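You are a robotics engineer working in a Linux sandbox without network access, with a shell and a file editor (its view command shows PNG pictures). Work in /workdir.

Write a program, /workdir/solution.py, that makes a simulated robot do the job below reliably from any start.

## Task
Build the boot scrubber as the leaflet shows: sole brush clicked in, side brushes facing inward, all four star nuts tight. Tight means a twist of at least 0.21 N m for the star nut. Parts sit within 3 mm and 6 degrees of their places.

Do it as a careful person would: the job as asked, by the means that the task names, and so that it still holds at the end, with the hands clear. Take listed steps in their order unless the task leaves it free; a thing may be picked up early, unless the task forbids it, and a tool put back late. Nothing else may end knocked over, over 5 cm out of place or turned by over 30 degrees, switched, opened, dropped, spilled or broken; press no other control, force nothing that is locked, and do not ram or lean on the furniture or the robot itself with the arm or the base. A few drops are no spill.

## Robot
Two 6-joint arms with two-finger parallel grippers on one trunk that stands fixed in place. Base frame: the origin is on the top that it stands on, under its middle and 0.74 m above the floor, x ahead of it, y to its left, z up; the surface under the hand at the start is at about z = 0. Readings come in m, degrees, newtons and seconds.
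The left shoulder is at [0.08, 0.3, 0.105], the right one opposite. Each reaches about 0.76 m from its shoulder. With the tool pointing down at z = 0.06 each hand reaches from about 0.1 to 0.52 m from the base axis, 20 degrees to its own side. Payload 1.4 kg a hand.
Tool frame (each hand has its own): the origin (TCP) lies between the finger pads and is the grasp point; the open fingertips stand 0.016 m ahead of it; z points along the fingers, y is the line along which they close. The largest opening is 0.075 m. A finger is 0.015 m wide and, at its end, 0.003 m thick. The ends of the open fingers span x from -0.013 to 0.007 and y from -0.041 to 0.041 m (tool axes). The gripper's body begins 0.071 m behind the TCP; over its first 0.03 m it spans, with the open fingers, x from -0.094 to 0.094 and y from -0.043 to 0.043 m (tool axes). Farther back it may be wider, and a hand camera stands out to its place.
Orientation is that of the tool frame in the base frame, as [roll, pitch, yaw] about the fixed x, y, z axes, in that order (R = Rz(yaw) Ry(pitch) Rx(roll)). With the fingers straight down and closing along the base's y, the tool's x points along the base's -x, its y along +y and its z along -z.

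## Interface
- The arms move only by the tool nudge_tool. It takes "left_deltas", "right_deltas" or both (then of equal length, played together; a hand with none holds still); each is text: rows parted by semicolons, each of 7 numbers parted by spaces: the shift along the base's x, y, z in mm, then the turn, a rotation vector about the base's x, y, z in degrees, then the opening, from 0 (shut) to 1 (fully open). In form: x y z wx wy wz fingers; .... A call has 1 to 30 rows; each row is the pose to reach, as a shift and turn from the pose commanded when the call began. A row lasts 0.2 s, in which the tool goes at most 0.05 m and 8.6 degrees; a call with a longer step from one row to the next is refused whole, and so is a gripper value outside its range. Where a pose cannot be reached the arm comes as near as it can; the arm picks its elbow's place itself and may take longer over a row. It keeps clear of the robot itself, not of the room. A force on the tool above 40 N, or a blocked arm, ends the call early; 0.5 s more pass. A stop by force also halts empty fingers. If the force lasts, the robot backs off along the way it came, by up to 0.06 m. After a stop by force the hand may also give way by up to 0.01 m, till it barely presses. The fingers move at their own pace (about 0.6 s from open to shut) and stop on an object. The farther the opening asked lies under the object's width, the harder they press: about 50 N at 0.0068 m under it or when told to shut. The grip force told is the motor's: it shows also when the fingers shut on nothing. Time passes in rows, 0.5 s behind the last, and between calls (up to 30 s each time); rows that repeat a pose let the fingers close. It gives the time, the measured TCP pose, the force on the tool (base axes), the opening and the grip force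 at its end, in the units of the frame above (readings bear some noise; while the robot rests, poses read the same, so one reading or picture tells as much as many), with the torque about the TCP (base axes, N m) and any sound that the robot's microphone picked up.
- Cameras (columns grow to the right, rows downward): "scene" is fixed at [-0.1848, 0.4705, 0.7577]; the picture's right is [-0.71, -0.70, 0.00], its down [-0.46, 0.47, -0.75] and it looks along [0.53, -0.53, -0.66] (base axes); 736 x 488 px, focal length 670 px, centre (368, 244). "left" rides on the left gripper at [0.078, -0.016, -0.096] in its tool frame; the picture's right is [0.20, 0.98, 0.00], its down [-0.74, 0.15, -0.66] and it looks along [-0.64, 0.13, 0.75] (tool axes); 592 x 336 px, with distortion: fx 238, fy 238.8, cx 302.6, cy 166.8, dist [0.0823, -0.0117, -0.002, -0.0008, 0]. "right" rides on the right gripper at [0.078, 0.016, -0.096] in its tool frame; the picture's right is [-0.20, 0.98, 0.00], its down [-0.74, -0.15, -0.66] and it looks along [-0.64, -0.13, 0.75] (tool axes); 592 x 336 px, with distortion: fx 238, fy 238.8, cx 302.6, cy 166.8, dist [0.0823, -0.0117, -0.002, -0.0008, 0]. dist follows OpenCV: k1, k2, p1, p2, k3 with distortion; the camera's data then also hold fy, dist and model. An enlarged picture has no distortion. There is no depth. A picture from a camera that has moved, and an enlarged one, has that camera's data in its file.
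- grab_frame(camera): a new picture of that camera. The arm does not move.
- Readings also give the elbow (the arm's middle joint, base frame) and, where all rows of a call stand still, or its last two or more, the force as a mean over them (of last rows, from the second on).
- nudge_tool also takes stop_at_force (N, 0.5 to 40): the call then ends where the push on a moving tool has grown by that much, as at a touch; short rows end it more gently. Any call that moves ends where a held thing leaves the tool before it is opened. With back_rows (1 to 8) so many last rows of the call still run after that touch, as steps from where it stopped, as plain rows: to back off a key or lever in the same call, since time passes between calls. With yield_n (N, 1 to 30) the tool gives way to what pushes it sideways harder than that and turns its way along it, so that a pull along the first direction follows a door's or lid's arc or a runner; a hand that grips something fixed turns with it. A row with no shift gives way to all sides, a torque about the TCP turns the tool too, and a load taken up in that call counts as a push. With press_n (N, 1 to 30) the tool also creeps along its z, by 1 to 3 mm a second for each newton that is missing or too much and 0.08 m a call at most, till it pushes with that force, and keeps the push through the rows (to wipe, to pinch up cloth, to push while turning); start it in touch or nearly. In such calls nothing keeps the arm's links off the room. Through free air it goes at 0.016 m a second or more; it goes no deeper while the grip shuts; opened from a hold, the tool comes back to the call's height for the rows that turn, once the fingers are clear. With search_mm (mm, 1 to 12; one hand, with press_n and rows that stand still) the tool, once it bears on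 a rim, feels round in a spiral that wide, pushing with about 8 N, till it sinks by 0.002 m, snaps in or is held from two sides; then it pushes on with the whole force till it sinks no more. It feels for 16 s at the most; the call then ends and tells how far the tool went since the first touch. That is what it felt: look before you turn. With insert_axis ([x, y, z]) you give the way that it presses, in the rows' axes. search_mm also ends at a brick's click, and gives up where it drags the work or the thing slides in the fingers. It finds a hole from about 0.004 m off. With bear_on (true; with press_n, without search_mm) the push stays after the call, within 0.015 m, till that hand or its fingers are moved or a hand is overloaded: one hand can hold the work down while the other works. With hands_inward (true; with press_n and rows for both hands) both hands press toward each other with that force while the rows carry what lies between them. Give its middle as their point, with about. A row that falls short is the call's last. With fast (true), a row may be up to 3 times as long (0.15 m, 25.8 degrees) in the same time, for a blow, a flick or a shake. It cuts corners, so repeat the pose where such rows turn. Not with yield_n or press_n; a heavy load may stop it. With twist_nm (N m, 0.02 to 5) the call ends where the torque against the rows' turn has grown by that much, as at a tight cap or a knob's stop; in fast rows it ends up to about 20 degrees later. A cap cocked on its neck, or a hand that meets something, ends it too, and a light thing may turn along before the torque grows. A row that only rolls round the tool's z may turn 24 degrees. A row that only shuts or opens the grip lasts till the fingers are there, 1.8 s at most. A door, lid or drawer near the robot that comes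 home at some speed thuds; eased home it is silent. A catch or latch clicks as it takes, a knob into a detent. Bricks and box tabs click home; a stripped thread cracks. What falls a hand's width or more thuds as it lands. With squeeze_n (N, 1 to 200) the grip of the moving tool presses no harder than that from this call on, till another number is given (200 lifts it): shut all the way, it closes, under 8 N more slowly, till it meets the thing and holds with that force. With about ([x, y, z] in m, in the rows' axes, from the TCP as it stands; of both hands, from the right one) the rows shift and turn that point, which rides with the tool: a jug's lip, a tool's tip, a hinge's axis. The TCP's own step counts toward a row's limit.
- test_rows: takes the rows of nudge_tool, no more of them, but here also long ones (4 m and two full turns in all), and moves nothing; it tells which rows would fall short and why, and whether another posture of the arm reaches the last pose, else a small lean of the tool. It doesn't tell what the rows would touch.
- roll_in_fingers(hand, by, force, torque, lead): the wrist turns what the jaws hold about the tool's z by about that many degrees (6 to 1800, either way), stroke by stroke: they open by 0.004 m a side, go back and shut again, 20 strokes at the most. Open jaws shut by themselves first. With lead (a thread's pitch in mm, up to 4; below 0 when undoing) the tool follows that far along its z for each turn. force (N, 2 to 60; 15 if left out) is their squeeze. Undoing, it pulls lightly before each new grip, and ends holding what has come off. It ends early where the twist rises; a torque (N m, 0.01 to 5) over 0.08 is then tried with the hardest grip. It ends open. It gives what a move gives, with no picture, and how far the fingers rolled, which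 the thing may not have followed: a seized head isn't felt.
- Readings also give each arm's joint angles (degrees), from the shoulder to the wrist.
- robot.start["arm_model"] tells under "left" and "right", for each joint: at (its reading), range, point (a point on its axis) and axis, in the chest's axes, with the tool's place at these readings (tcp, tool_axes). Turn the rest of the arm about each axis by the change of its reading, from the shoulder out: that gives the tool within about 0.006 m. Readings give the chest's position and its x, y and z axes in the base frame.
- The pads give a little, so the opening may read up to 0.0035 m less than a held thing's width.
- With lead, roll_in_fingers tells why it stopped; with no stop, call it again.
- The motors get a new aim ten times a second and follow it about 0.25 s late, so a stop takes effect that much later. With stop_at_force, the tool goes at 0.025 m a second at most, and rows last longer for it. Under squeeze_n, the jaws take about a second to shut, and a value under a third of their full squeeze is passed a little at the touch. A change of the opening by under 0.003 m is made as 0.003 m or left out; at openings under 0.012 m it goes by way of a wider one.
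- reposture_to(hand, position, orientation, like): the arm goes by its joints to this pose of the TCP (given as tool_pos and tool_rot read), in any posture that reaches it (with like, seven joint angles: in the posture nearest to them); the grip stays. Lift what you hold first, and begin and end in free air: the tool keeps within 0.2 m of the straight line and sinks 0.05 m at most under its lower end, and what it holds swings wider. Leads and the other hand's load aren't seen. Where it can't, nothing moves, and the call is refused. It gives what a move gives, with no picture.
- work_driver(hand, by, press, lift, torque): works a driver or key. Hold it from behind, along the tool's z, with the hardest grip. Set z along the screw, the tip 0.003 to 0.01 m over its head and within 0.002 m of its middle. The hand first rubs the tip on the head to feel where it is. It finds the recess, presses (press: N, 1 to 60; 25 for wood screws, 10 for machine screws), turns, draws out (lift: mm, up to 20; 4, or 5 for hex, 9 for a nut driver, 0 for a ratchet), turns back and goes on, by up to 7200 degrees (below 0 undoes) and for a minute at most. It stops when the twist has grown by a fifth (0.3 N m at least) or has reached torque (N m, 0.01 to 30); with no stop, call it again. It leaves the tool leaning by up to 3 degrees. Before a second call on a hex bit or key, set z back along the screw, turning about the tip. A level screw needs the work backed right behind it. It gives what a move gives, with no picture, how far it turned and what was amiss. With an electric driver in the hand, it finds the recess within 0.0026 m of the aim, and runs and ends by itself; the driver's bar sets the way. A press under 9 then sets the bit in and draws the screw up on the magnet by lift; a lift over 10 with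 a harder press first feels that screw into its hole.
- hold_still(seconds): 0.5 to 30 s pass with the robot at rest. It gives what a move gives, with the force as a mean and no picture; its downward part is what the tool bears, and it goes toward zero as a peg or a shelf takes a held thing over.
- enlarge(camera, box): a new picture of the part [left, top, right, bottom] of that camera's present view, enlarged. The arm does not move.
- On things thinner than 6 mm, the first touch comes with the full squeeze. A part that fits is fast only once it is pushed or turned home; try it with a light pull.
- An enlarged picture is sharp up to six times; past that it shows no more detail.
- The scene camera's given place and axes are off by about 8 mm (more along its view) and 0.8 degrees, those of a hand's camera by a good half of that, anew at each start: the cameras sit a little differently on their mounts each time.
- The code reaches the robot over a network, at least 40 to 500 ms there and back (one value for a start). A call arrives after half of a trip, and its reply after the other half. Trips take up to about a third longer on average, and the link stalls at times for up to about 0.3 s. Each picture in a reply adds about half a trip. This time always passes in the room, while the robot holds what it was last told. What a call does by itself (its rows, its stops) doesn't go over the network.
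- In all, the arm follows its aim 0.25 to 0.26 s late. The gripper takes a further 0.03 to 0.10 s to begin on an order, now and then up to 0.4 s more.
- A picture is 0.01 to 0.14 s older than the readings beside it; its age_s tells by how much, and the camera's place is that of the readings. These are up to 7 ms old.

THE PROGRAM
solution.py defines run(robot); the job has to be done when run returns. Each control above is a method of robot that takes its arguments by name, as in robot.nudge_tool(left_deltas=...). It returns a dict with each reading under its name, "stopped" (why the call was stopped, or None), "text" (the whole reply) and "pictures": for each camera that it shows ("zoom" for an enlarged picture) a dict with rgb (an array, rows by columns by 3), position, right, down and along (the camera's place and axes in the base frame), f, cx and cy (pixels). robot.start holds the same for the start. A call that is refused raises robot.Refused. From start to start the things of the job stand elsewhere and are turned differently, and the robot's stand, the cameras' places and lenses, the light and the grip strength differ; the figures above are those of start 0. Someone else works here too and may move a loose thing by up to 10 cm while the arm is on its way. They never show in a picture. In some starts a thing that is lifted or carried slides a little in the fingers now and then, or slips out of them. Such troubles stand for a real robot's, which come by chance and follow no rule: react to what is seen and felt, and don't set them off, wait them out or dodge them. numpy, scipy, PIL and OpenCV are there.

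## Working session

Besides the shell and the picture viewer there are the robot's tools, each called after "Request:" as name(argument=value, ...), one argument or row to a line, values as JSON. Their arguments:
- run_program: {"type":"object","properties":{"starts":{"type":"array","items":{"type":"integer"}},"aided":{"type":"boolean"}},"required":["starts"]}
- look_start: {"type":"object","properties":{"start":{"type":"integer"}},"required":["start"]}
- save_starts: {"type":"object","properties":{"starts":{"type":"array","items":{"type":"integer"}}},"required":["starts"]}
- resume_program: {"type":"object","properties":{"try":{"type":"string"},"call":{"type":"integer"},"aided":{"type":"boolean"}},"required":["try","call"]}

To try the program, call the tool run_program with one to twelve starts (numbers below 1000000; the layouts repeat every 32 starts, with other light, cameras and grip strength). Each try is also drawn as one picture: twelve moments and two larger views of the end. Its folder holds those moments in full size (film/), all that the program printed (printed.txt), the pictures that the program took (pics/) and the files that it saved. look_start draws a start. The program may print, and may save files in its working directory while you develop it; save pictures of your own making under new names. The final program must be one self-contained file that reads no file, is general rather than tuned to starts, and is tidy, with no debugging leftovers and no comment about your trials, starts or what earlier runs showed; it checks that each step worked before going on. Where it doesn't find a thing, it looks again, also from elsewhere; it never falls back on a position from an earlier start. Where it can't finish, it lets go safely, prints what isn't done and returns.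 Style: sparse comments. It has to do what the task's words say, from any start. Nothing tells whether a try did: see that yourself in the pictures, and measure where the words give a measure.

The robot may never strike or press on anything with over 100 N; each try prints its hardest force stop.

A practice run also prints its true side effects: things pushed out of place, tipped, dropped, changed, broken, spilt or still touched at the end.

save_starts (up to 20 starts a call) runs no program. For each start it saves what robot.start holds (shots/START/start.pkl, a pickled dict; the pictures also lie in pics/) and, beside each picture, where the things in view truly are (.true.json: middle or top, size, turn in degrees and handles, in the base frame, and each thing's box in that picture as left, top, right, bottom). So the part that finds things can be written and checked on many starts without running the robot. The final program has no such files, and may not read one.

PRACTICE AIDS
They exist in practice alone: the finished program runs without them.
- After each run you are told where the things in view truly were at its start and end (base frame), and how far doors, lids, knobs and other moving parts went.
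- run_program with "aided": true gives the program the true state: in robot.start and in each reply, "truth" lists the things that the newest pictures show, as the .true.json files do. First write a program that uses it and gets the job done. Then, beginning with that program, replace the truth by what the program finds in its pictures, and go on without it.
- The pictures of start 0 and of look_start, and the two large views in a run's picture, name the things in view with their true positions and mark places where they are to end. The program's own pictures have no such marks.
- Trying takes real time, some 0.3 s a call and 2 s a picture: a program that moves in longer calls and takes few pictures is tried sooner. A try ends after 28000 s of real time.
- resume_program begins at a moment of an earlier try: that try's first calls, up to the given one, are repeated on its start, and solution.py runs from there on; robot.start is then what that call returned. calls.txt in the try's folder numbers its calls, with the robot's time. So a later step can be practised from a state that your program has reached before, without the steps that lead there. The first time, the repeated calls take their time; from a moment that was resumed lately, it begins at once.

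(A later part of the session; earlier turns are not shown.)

View /workdir/dev/v/a.png

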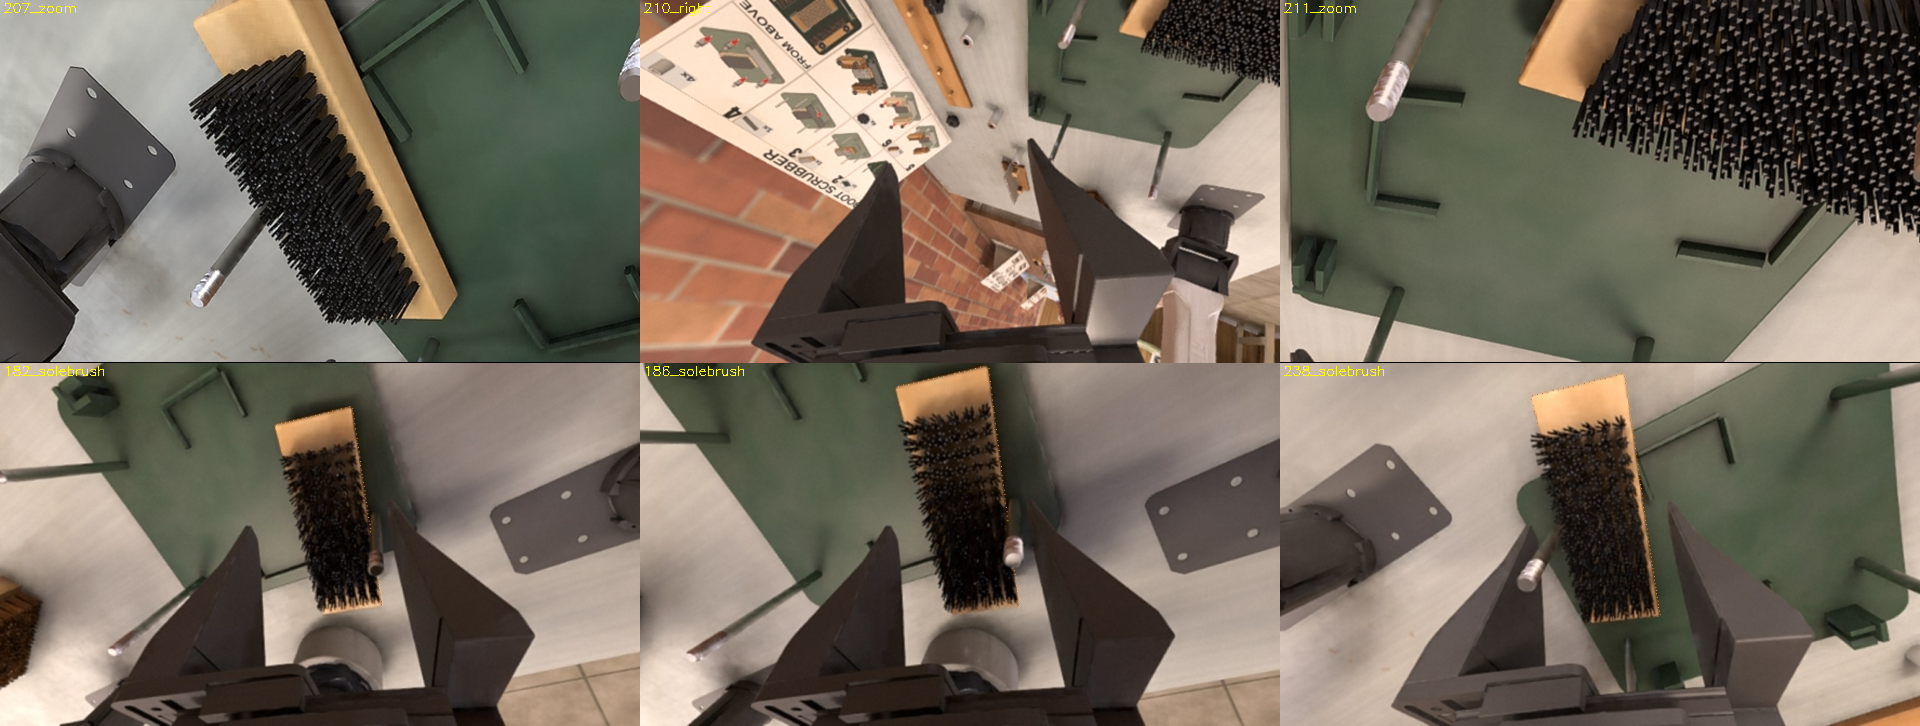

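```bash
cd /workdir && awk -F'|' '$1>=393 && $1<=465' runs/026_start103/out.txt | grep -v "cover" | cut -c1-150; echo; awk -F'|' '$1>=366 && $1<=446' runs/026_start109/out.txt | grep -v "cover" | cut -c1-130
```

```text
393|913 EXAMINE scraper bar 0.67 [287.3  207.08   3.23] tilt 95 cpu 1.8
393|913 ADOPT scraper bar 0.4 0.67(287,207,@95)
393|913 STEP fetch cpu 170
393|913 PLAN scraper bar [287.3  207.08   3.23] tilt 95 seat 0 None cpu 0.4
393|913 DETOUR scraper bar None False cpu 0.5
393|913 HANDOVER scraper bar left (array([-34.,  43.,  54.,  53.,   2., -51.]), array([ 0.5 , -0.03,  0.1 ]), 'cost 5.0', array([-20.  ,   0.  ,  32.6
395|923   grip left at [296.15 224.59  71.36] err [-4.56  0.38  0.93] dq [-0.63 -0.3   0.17  0.67  0.47 -1.32] F [ 1.2 -0.7  0.4] M [0.06, 0.03, 0.02]
396|923  thing scraper bar sup 0.82 113 x [ 0.33 -2.1  -2.35 -0.09 -0.64 -1.56]
398|931   settle left at [286.56 201.38  59.54] err [-0.53 -0.69  0.79] dq [-0.14  0.01 -0.19  0.23 -0.08 -0.27] F [-0.2  0.  -0.3] M [0.01, -0.02, 0.
399|931  thing scraper bar sup 0.76 98 x [ 0.65 -0.62  0.14  0.21  0.45 -0.26]
400|934   glide left at [281.91 195.64  17.85] err [1.37 0.36 8.59] dq [ 0.02 -0.99 -1.16  1.68  0.31 -0.44] F [-0.2 -0.4  9.6] M [-0.02, -0.28, 0.02]
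401|936   grip left at [287.12 193.06  16.58] err [ 6.58 -2.23  7.32] dq [-0.03 -0.81 -1.11  0.2   0.36 -0.39] F [ 1.7 -0.6  8.8] M [0.15, 0.22, 0.11]
402|938   glide left at [280.29 196.34  39.15] err [-0.25  1.05 -0.1 ] dq [-0.02 -0.2   0.23 -0.11  0.31 -0.1 ] F [ 0.3  0.1 -3.8] M [-0.06, 0.04, 0.0
403|938  held sup 0.63 71 views 1 x [-0.58  0.26 -0.17  0.02  0.04 -1.12] cpu 0.5
403|938 STEP deliver cpu 177
403|938 STEP set_aside cpu 177
403|938 DETOUR scraper bar None False cpu 0.4
403|938 STEP hand_over cpu 177
403|938 HANDOVER scraper bar left (array([-43.,  21., 106.,  -2.,  -1., -78.]), array([ 0.42, -0.1 ,  0.11]), 'cost 5.1', array([-20.  ,   0.  ,  32.6
406|950  held sup 0.65 136 views 2 x [ 3.61  0.74 -0.28  0.01  0.16 -0.86] cpu 0.5
408|956   grip right at [ 368.74 -185.1   134.19] err [ 2.06 -0.82  6.4 ] dq [-0.09 -0.31 -1.13  0.83 -0.33  0.68] F [0.3 0.  0.6] M [-0.03, 0.06, -0.
409|956  thing sleeve sup 0.44 93 x [ 0.87  0.4   0.09 -0.   -0.    0.  ]
409|956  thing nut sup 0.78 115 x [ 0.65  1.06  0.   -0.08  0.05  0.  ]
409|956  thing scraper bar sup 0.47 183 x [-1.18 -1.65 -3.15 -2.72  0.27  0.62]
410|957   grip right at [ 368.64 -185.1   134.09] err [ 1.96 -0.82  6.3 ] dq [-0.09 -0.33 -1.09  0.81 -0.33  0.68] F [-0.1  0.2  0.1] M [0.0, 0.02, 0.
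412|964   settle right at [ 394.8  -173.01  134.42] err [-0.2   0.41 -0.63] dq [ 0.05  0.09  0.06 -0.06  0.02  0.17] F [0.5 0.4 0.2] M [-0.02, 0.02, 0
413|964  thing scraper bar sup 0.49 193 x [ 1.23 -1.46 -0.1  -2.21 -0.92  0.49]
415|971   settle right at [ 394.03 -175.08  134.47] err [-0.29  0.02  1.21] dq [-0.03 -0.11 -0.13  0.23  0.02  0.24] F [-0.3  0.6 -0.5] M [-0.04, -0.0
416|974   glide right at [ 407.18 -140.43  110.32] err [-1.39 -0.34  1.49] dq [-0.1  -0.28  0.    0.43  0.27 -0.18] F [-1.  -0.3  0.7] M [-0.02, 0.0, 
417|975   grip right at [ 408.39 -141.16  109.88] err [-0.18 -1.07  1.04] dq [-0.12 -0.29  0.03  0.19 -0.19  0.13] F [-0.7 -0.6  0.5] M [0.01, -0.02, 
418|976   grip left at [ 433.16 -105.08  115.35] err [ 5.79 -5.26 16.2 ] dq [ 0.17 -0.33 -1.27 -1.06 -0.45 -0.03] F [-0.2  0.6 -0.5] M [0.04, 0.0, 0.0
419|979   glide left at [386.69 -62.36 139.31] err [ 0.87 -0.94 -1.04] dq [ 0.09  0.45 -0.4   0.16 -0.31  0.12] F [ 1.3 -1.  -1. ] M [-0.04, -0.02, 0.
421|986  held sup 0.75 106 views 1 x [-8.39  0.09  6.88  0.05 -0.01  0.1 ] cpu 0.5
421|986 STEP deliver cpu 181
423|989  held sup 0.80 213 views 2 x [-8.63  0.08  6.79  0.08  0.26  0.12] cpu 0.6
424|989  frame right sup 0.76 267 x [ 1.45  0.07  0.95 -0.06 -0.22  0.08] sd [0.36 0.32 0.27] 
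427|998   settle right at [316.59 -83.69  91.11] err [-0.19 -0.94 -0.5 ] dq [-0.13  0.03  0.02  0.16  0.01  0.06] F [ 0.6 -0.8 -3.2] M [-0.08, 0.05, 0
428|998  frame right sup 0.63 416 x [ 0.57 -0.26  0.49 -0.06 -0.08  0.08] sd [0.33 0.2  0.25] 
429|998  held sup 0.78 328 views 3 x [-8.68  0.03  7.42  0.1   0.65  0.15] cpu 0.5
432|1009   settle right at [319.02 -83.84  92.18] err [ 2.07 -1.48 -0.28] dq [-0.33  0.23 -0.21  0.13 -0.08 -0.34] F [-0.5  0.6 -3.1] M [-0.07, -0.02,
433|1009  frame right sup 0.63 418 x [ 0.3  -0.86  0.26 -0.1  -0.08 -0.05] sd [0.31 0.2  0.22] 
434|1009  held sup 0.79 330 views 3 x [-8.7   0.01  7.49  0.11  0.69  0.17] cpu 0.5
435|1013   settle right at [317.48 -82.46  91.48] err [ 0.16  0.29 -0.92] dq [ 0.01  0.09  0.15 -0.3   0.01  0.2 ] F [ 1.7  0.1 -2.5] M [-0.13, 0.02, 
436|1013  frame right sup 0.63 406 x [ 0.38 -0.43  0.46 -0.07 -0.08 -0.01] sd [0.3  0.19 0.22] 
437|1013  held sup 0.79 328 views 3 x [-8.66  0.04  7.37  0.1   0.63  0.15] cpu 0.5
438|1017   glide right at [316.84 -82.35  78.88] err [-0.23  0.23  8.45] dq [-0.03 -1.02 -0.81  1.21  0.12  0.16] F [-1.5 -0.5  2.6] M [-0.35, 0.09, 0
439|1022   wiggle right at [316.45 -81.94  79.07] err [-0.63  0.63  8.64] dq [ 0.02 -1.09 -0.74  1.11  0.19  0.32] F [-0.8 -1.3  1.1] M [-0.32, 0.02, 
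440|1026   wiggle right at [317.24 -79.4   75.51] err [0.16 3.17 5.08] dq [-0.04 -1.    0.54 -1.15  1.07 -0.18] F [-0.3  0.3 -3. ] M [0.0, -0.01, 0.07
440|1026 TROUBLE the scraper bar doesn't go in
441|1027   grip right at [317.24 -79.5   75.5 ] err [0.16 3.07 5.08] dq [-0.05 -1.01  0.55 -1.14  1.07 -0.2 ] F [-0.9 -0.4 -3.1] M [-0.01, -0.02, 0.05
441|1027   get_clear right 1
442|1028   glide right at [315.63 -81.3   82.77] err [-1.44  1.28  2.35] dq [-0.02 -0.4   0.09 -0.    0.7  -0.01] F [ 0.  -0.1 -2.5] M [-0.05, 0.03, 0
443|1028  frame scene sup 0.72 861 x [-0.09  0.02  0.02  0.   -0.01 -0.  ] sd [0.13 0.12 0.32] 
443|1028 STEP deliver cpu 184
445|1031  held sup 0.78 333 views 3 x [-8.69  0.08  7.66  0.09  0.82  0.11] cpu 0.6
446|1031  frame right sup 0.76 270 x [ 1.18  0.53  0.8  -0.01 -0.19  0.12] sd [0.34 0.31 0.25] 
448|1037   settle right at [316.1  -82.18  92.01] err [-0.64  0.69 -0.18] dq [ 0.25 -0.09  0.12 -0.14 -0.19  0.  ] F [ 0.3  0.1 -3.4] M [-0.04, 0.01, 
449|1037  frame right sup 0.62 404 x [ 0.22 -0.68  0.3  -0.08 -0.07 -0.03] sd [0.32 0.2  0.22] 
450|1037  held sup 0.79 335 views 3 x [-8.74  0.07  7.79  0.09  1.07  0.13] cpu 0.6
451|1041   settle right at [316.49 -83.1   93.03] err [-0.7 -0.2  0.5] dq [ 0.05 -0.26  0.16 -0.05 -0.1   0.28] F [-0.7  0.9 -3.2] M [-0.08, -0.02, -0
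452|1041  frame right sup 0.62 402 x [ 0.24 -0.43  0.32 -0.06 -0.06 -0.03] sd [0.31 0.18 0.23] 
453|1041  held sup 0.78 335 views 3 x [-8.71  0.07  7.78  0.09  1.14  0.14] cpu 0.6
454|1045   glide right at [317.13 -82.39  78.39] err [0.08 0.46 7.92] dq [ 0.08 -0.83 -0.95  1.25 -0.1   0.33] F [-0.5 -0.8  3. ] M [-0.4, 0.1, 0.0] w
455|1049   wiggle right at [317.13 -80.35  76.69] err [0.07 2.5  6.22] dq [ 0.13 -0.73 -0.35  0.13  0.49 -0.02] F [ 1.   1.1 -1.2] M [-0.09, 0.07, -0.
456|1054   wiggle right at [317.21 -79.53  74.87] err [0.16 3.32 4.39] dq [-0.17 -0.73  0.44 -1.06  1.43 -0.36] F [ 0.6  0.  -2.1] M [-0.03, 0.03, -0.
457|1055   glide right at [317.32 -79.38  69.62] err [0.27 3.47 6.15] dq [ 0.1  -0.66 -0.28 -0.18  0.81  0.09] F [ 0.7 -0.1 -2.5] M [-0.08, 0.0, 0.01]
458|1060   wiggle right at [318.41 -79.69  68.5 ] err [1.36 3.16 5.03] dq [-0.16 -0.32 -0.31 -0.35  1.08  0.04] F [ 0.4  0.2 -2.4] M [-0.05, -0.01, 0.
459|1064   wiggle right at [316.83 -79.39  66.97] err [-0.22  3.46  3.5 ] dq [ 0.05 -0.9   0.85 -1.58  1.03 -0.04] F [-0.4 -0.7 -2.5] M [-0.03, 0.0, 0
460|1065   glide right at [317.32 -79.42  62.15] err [0.27 3.43 5.68] dq [-0.02 -0.66 -0.09 -0.39  1.07  0.  ] F [-0.6 -0.5 -1.2] M [-0.07, 0.01, 0.04
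461|1070   wiggle right at [317.94 -79.54  60.41] err [0.88 3.31 3.94] dq [ 0.19 -0.37 -0.14 -0.49  0.46  0.04] F [ 0.4  0.3 -2.7] M [-0.07, 0.0, 0.02
462|1071   grip right at [318.24 -79.54  60.62] err [1.19 3.31 4.15] dq [ 0.2  -0.4  -0.15 -0.53  0.38  0.09] F [-0.7  0.  -2.2] M [-0.06, 0.02, -0.03
463|1073   glide right at [ 313.38 -105.14   81.6 ] err [-0.38  0.6  -1.14] dq [ 0.19  0.13  0.1  -0.21 -0.17  0.27] F [-0.5 -0.5 -0.9] M [-0.02, -0.0
464|1073  frame right sup 0.63 434 x [ 0.01  0.1  -0.04 -0.   -0.    0.  ] sd [0.34 0.19 0.21] 
464|1073  thing scraper bar sup 0.74 80 x [-0.    0.12  0.59  0.1  -0.02 -0.1 ]
464|1073    seat 0 off [ 0.01  0.08 -0.59]
464|1073 MISFIT scraper bar 0.6
464|1073 STEP fetch cpu 186
464|1073 PLAN sleeve [419.13  73.1   18.89] tilt 0 seat 1 left cost 0.9 lean 30 skew 0 open 42 cpu 2.5

366|739   glide left at [429.12 109.83 134.67] err [ 1.61 -0.32  1.1 ] dq [ 0.12  0.2  -0.07 -0.5  -0.05 -0.12] F [ 0.9 -0.8 -0.6]
368|745  held sup 0.65 111 views 1 x [-5.51  0.16  4.23 -0.03 -2.05 -0.22] cpu 0.6
368|745 STEP deliver cpu 150
370|751  held sup 0.69 220 views 2 x [-5.39  0.19  3.96 -0.02 -1.46 -0.33] cpu 0.5
371|751  frame right sup 0.77 192 x [ 0.23 -1.44  0.05 -0.17 -0.    0.04] sd [0.47 0.44 0.38] 
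375|763   settle right at [284.98 161.82  86.61] err [ 1.52 -0.23 -3.  ] dq [-0.18  0.16  0.37 -0.35  0.07  0.3 ] F [ 0.1  1.7 -2.
376|763  frame right sup 0.68 357 x [ 0.28 -0.28 -0.1  -0.05 -0.02 -0.03] sd [0.23 0.19 0.2 ] 
377|763  held sup 0.70 334 views 3 x [-5.36  0.13  4.16 -0.03 -1.79 -0.35] cpu 0.6
379|770   settle right at [282.51 161.95  88.18] err [-0.84 -0.21 -1.55] dq [ 0.14 -0.31  0.98 -0.58 -0.15 -0.2 ] F [ 1.   4.6 -2.
380|770  frame right sup 0.62 356 x [ 0.51 -1.11 -0.17 -0.13  0.01  0.04] sd [0.3  0.2  0.24] 
381|770  held sup 0.71 331 views 3 x [-5.31  0.15  4.11 -0.01 -1.57 -0.38] cpu 0.6
383|778   settle right at [282.58 162.65  91.88] err [-0.45 -0.19  2.1 ] dq [ 0.03  0.36 -1.2   0.95  0.01  0.17] F [ 0.6 -0.6 -2.
384|778  frame right sup 0.70 362 x [ 0.32  0.25 -0.29  0.03 -0.04 -0.03] sd [0.22 0.19 0.19] 
385|778  held sup 0.71 332 views 3 x [-5.5   0.12  3.93  0.01 -1.5  -0.38] cpu 0.6
388|788   settle right at [284.16 160.71  92.29] err [ 0.75 -1.18  2.97] dq [-0.09 -0.72  0.76 -0.36 -0.12 -0.27] F [-0.5 -2.9 -3.
389|788  frame right sup 0.69 359 x [ 0.23 -0.06  0.   -0.01 -0.02  0.02] sd [0.22 0.18 0.19] 
390|788  held sup 0.71 331 views 3 x [-5.36  0.13  4.03 -0.01 -1.58 -0.38] cpu 0.6
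391|792   glide right at [286.07 162.54  77.67] err [ 2.81  0.43 10.02] dq [-0.01 -0.04 -1.8   1.11 -1.    0.01] F [0.7 5.2 0.5] M
392|797   wiggle right at [285.39 161.65  76.56] err [ 2.12 -0.46  8.91] dq [-0.05 -1.27  0.7  -0.49 -0.74  0.2 ] F [-1.6 -5.7 -4.
393|801   wiggle right at [284.46 162.29  78.3 ] err [ 1.19  0.19 10.65] dq [ 0.2  -1.17  0.24 -0.18 -1.17  0.03] F [-1.  -3.8 -3.
393|801 TROUBLE the scraper bar doesn't go in
394|802   grip right at [284.46 162.29  78.45] err [ 1.19  0.18 10.8 ] dq [ 0.19 -1.36  0.58 -0.45 -1.13 -0.07] F [-0.9 -2.9 -3. ]
394|802   get_clear right 1
395|804   glide right at [283.01 163.39  85.  ] err [-0.26  1.27  7.28] dq [ 0.24  0.08 -1.58  1.01 -0.64  0.15] F [ 0.5  2.  -2. 
396|804  frame scene sup 0.69 486 x [-0.02  0.45  0.01 -0.01 -0.01  0.2 ] sd [0.24 0.22 0.43] 
396|804 STEP deliver cpu 154
398|806  held sup 0.70 336 views 3 x [-5.25  0.14  4.45 -0.02 -2.19 -0.31] cpu 0.6
399|806  frame right sup 0.69 220 x [ 0.69 -0.5  -0.36 -0.04 -0.07  0.04] sd [0.44 0.43 0.33] 
403|818   settle right at [282.08 161.62  91.36] err [-1.    0.04  1.4 ] dq [ 0.18  0.29 -0.83  0.71 -0.27  0.03] F [ 0.1 -0.8 -3.
404|818  frame right sup 0.67 359 x [ 0.47 -0.5  -0.29 -0.05 -0.03 -0.05] sd [0.27 0.21 0.24] 
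405|818  held sup 0.70 334 views 3 x [-5.55  0.1   4.07  0.01 -1.76 -0.32] cpu 0.6
408|829   settle right at [284.03 161.77  88.8 ] err [ 0.93 -0.21 -0.7 ] dq [-0.07  0.47 -0.72  0.45 -0.12  0.1 ] F [-0.4 -0.7 -2.
409|829  frame right sup 0.61 358 x [-0.36  0.52 -0.11  0.05 -0.02 -0.12] sd [0.28 0.21 0.25] 
410|829  held sup 0.70 336 views 3 x [-5.38  0.15  4.3   0.04 -1.76 -0.35] cpu 0.6
411|833   settle right at [284.03 160.97  89.  ] err [ 0.29 -0.35 -0.74] dq [-0.02  0.74 -1.26  0.95 -0.07  0.23] F [ 1.5  4.6 -1.
412|833  frame right sup 0.67 359 x [-0.72  0.16 -0.1  -0.02  0.01 -0.16] sd [0.23 0.19 0.22] 
413|833  held sup 0.70 338 views 3 x [-5.35  0.15  4.51  0.01 -2.21 -0.29] cpu 0.7
416|844   settle right at [286.18 161.15  90.71] err [ 1.95 -0.43  0.75] dq [-0.22  0.02 -0.19  0.01  0.01  0.  ] F [-0.4  1.5 -1.
417|844  frame right sup 0.67 354 x [-0.65  0.25  0.03 -0.01  0.01 -0.11] sd [0.23 0.19 0.23] 
418|844  held sup 0.70 335 views 3 x [-5.49  0.12  4.18  0.02 -1.83 -0.34] cpu 0.6
419|848   glide right at [286.04 162.01  77.27] err [1.7  0.5  9.48] dq [-0.05 -0.88 -0.22  0.03 -0.47  0.09] F [ 0.4  3.9 -0.5] M
420|852   wiggle right at [286.35 161.05  76.9 ] err [ 2.01 -0.46  9.11] dq [-0.08 -1.27  0.62 -0.45 -0.58 -0.02] F [-0.6 -2.9 -4.
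421|857   wiggle right at [285.93 161.24  82.33] err [ 1.59 -0.27 14.54] dq [-0.02 -1.91  0.68 -0.4  -0.69  0.08] F [-1.3 -5.5 -3.
421|857 TROUBLE the scraper bar doesn't go in
422|857   grip right at [285.62 161.25  82.4 ] err [ 1.27 -0.26 14.61] dq [ 0.02 -1.84  0.54 -0.25 -0.71  0.09] F [-0.6 -2.5 -4.3]
422|857   get_clear right 1
423|859   glide right at [285.87 161.96  88.91] err [ 1.53  0.44 11.05] dq [ 0.03 -0.62 -1.01  0.61 -0.71  0.05] F [ 0.6 -1.4 -3.3
424|859  frame scene sup 0.67 491 x [-0.02  0.1   0.01 -0.01 -0.    0.13] sd [0.24 0.22 0.42] 
424|859 STEP deliver cpu 158
426|861  held sup 0.67 330 views 3 x [-6.05  0.07  3.8   0.05 -1.47 -0.27] cpu 0.5
427|861  frame right sup 0.74 215 x [ 0.16 -0.31 -0.11 -0.06 -0.02 -0.05] sd [0.43 0.42 0.31] 
431|874   settle right at [284.03 162.64  87.59] err [-0.06  1.09 -1.88] dq [ 0.04 -0.02  0.47 -0.58  0.03  0.08] F [ 2.1  4.2 -1.
432|874  frame right sup 0.66 358 x [ 0.38 -0.81  0.15 -0.11  0.02  0.08] sd [0.28 0.24 0.23] 
433|874  held sup 0.67 328 views 3 x [-6.75  0.01  3.27  0.12 -0.94 -0.22] cpu 0.6
435|882   settle right at [284.61 162.21  90.97] err [0.32 0.12 1.63] dq [-0.01 -0.06 -0.21  0.1  -0.08  0.02] F [-0.9  1.  -1.6] 
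436|882  frame right sup 0.71 357 x [-0.19 -0.25  0.15 -0.07  0.01 -0.08] sd [0.23 0.19 0.19] 
437|882  held sup 0.67 329 views 3 x [-6.73  0.02  3.52  0.1  -1.32 -0.17] cpu 0.6
438|886   settle right at [284.79 161.23  90.15] err [-0.22 -0.46  0.68] dq [ 0.04  0.03 -0.19  0.28 -0.12  0.07] F [ 0.1 -0.6 -2.
439|886  frame right sup 0.69 355 x [-0.3   0.16 -0.23  0.01 -0.01 -0.1 ] sd [0.22 0.19 0.2 ] 
440|886  held sup 0.66 328 views 3 x [-6.73 -0.    3.32  0.09 -1.16 -0.19] cpu 0.6
441|890   settle right at [286.08 161.28  88.13] err [ 0.87 -0.14 -0.73] dq [-0.03  0.26 -0.27  0.12 -0.21  0.06] F [ 1.   0.9 -2.
442|890  frame right sup 0.68 350 x [ 0.46 -0.12 -0.16 -0.   -0.03  0.02] sd [0.21 0.19 0.21] 
443|890  held sup 0.72 335 views 3 x [-2.86  0.92 10.11 -0.24 -0.1  -0.31] cpu 0.5
443|890 TROUBLE the scraper bar has slid in the fingers
444|891   grip right at [286.09 161.27  88.13] err [ 0.87 -0.14 -0.73] dq [-0.03  0.26 -0.27  0.12 -0.21  0.06] F [-0.3  2.  -1.3]
444|891   get_clear right 1
445|893   glide right at [287.66 160.78  99.53] err [ 2.43 -0.65  0.58] dq [-0.21 -0.19  0.34 -0.35 -0.2  -0.04] F [ 1.   4.2 -2.2
446|893  frame scene sup 0.66 491 x [-0.43  0.07  0.02 -0.    0.    0.01] sd [0.23 0.22 0.41] 
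446|893 STEP deliver cpu 162
446|893 STEP set_aside cpu 162
446|893 DETOUR scraper bar right cost 0.0 lean 70 skew 0 open 0 [126. -42.  45.] cpu 0.5
```

```bash
cd /workdir && ls && wc -l src/*.py && cat build.sh
```

```text
__pycache__
build.sh
dev
pics
runs
shots
solution.py
src
start0
   169 src/a_kin.py
   317 src/b_vis.py
   199 src/c_parts.py
   140 src/d_cal.py
   191 src/e_arm.py
   283 src/f_cell.py
   105 src/fz_tumbled.py
   474 src/g_survey.py
   262 src/h_plan.py
   422 src/i_job.py
  2562 total
#!/bin/bash
# ./build.sh [dev files...]  -> solution.py
cd /workdir; cat src/*.py "$@" > solution.py; python3 -m py_compile solution.py && wc -l solution.py
```

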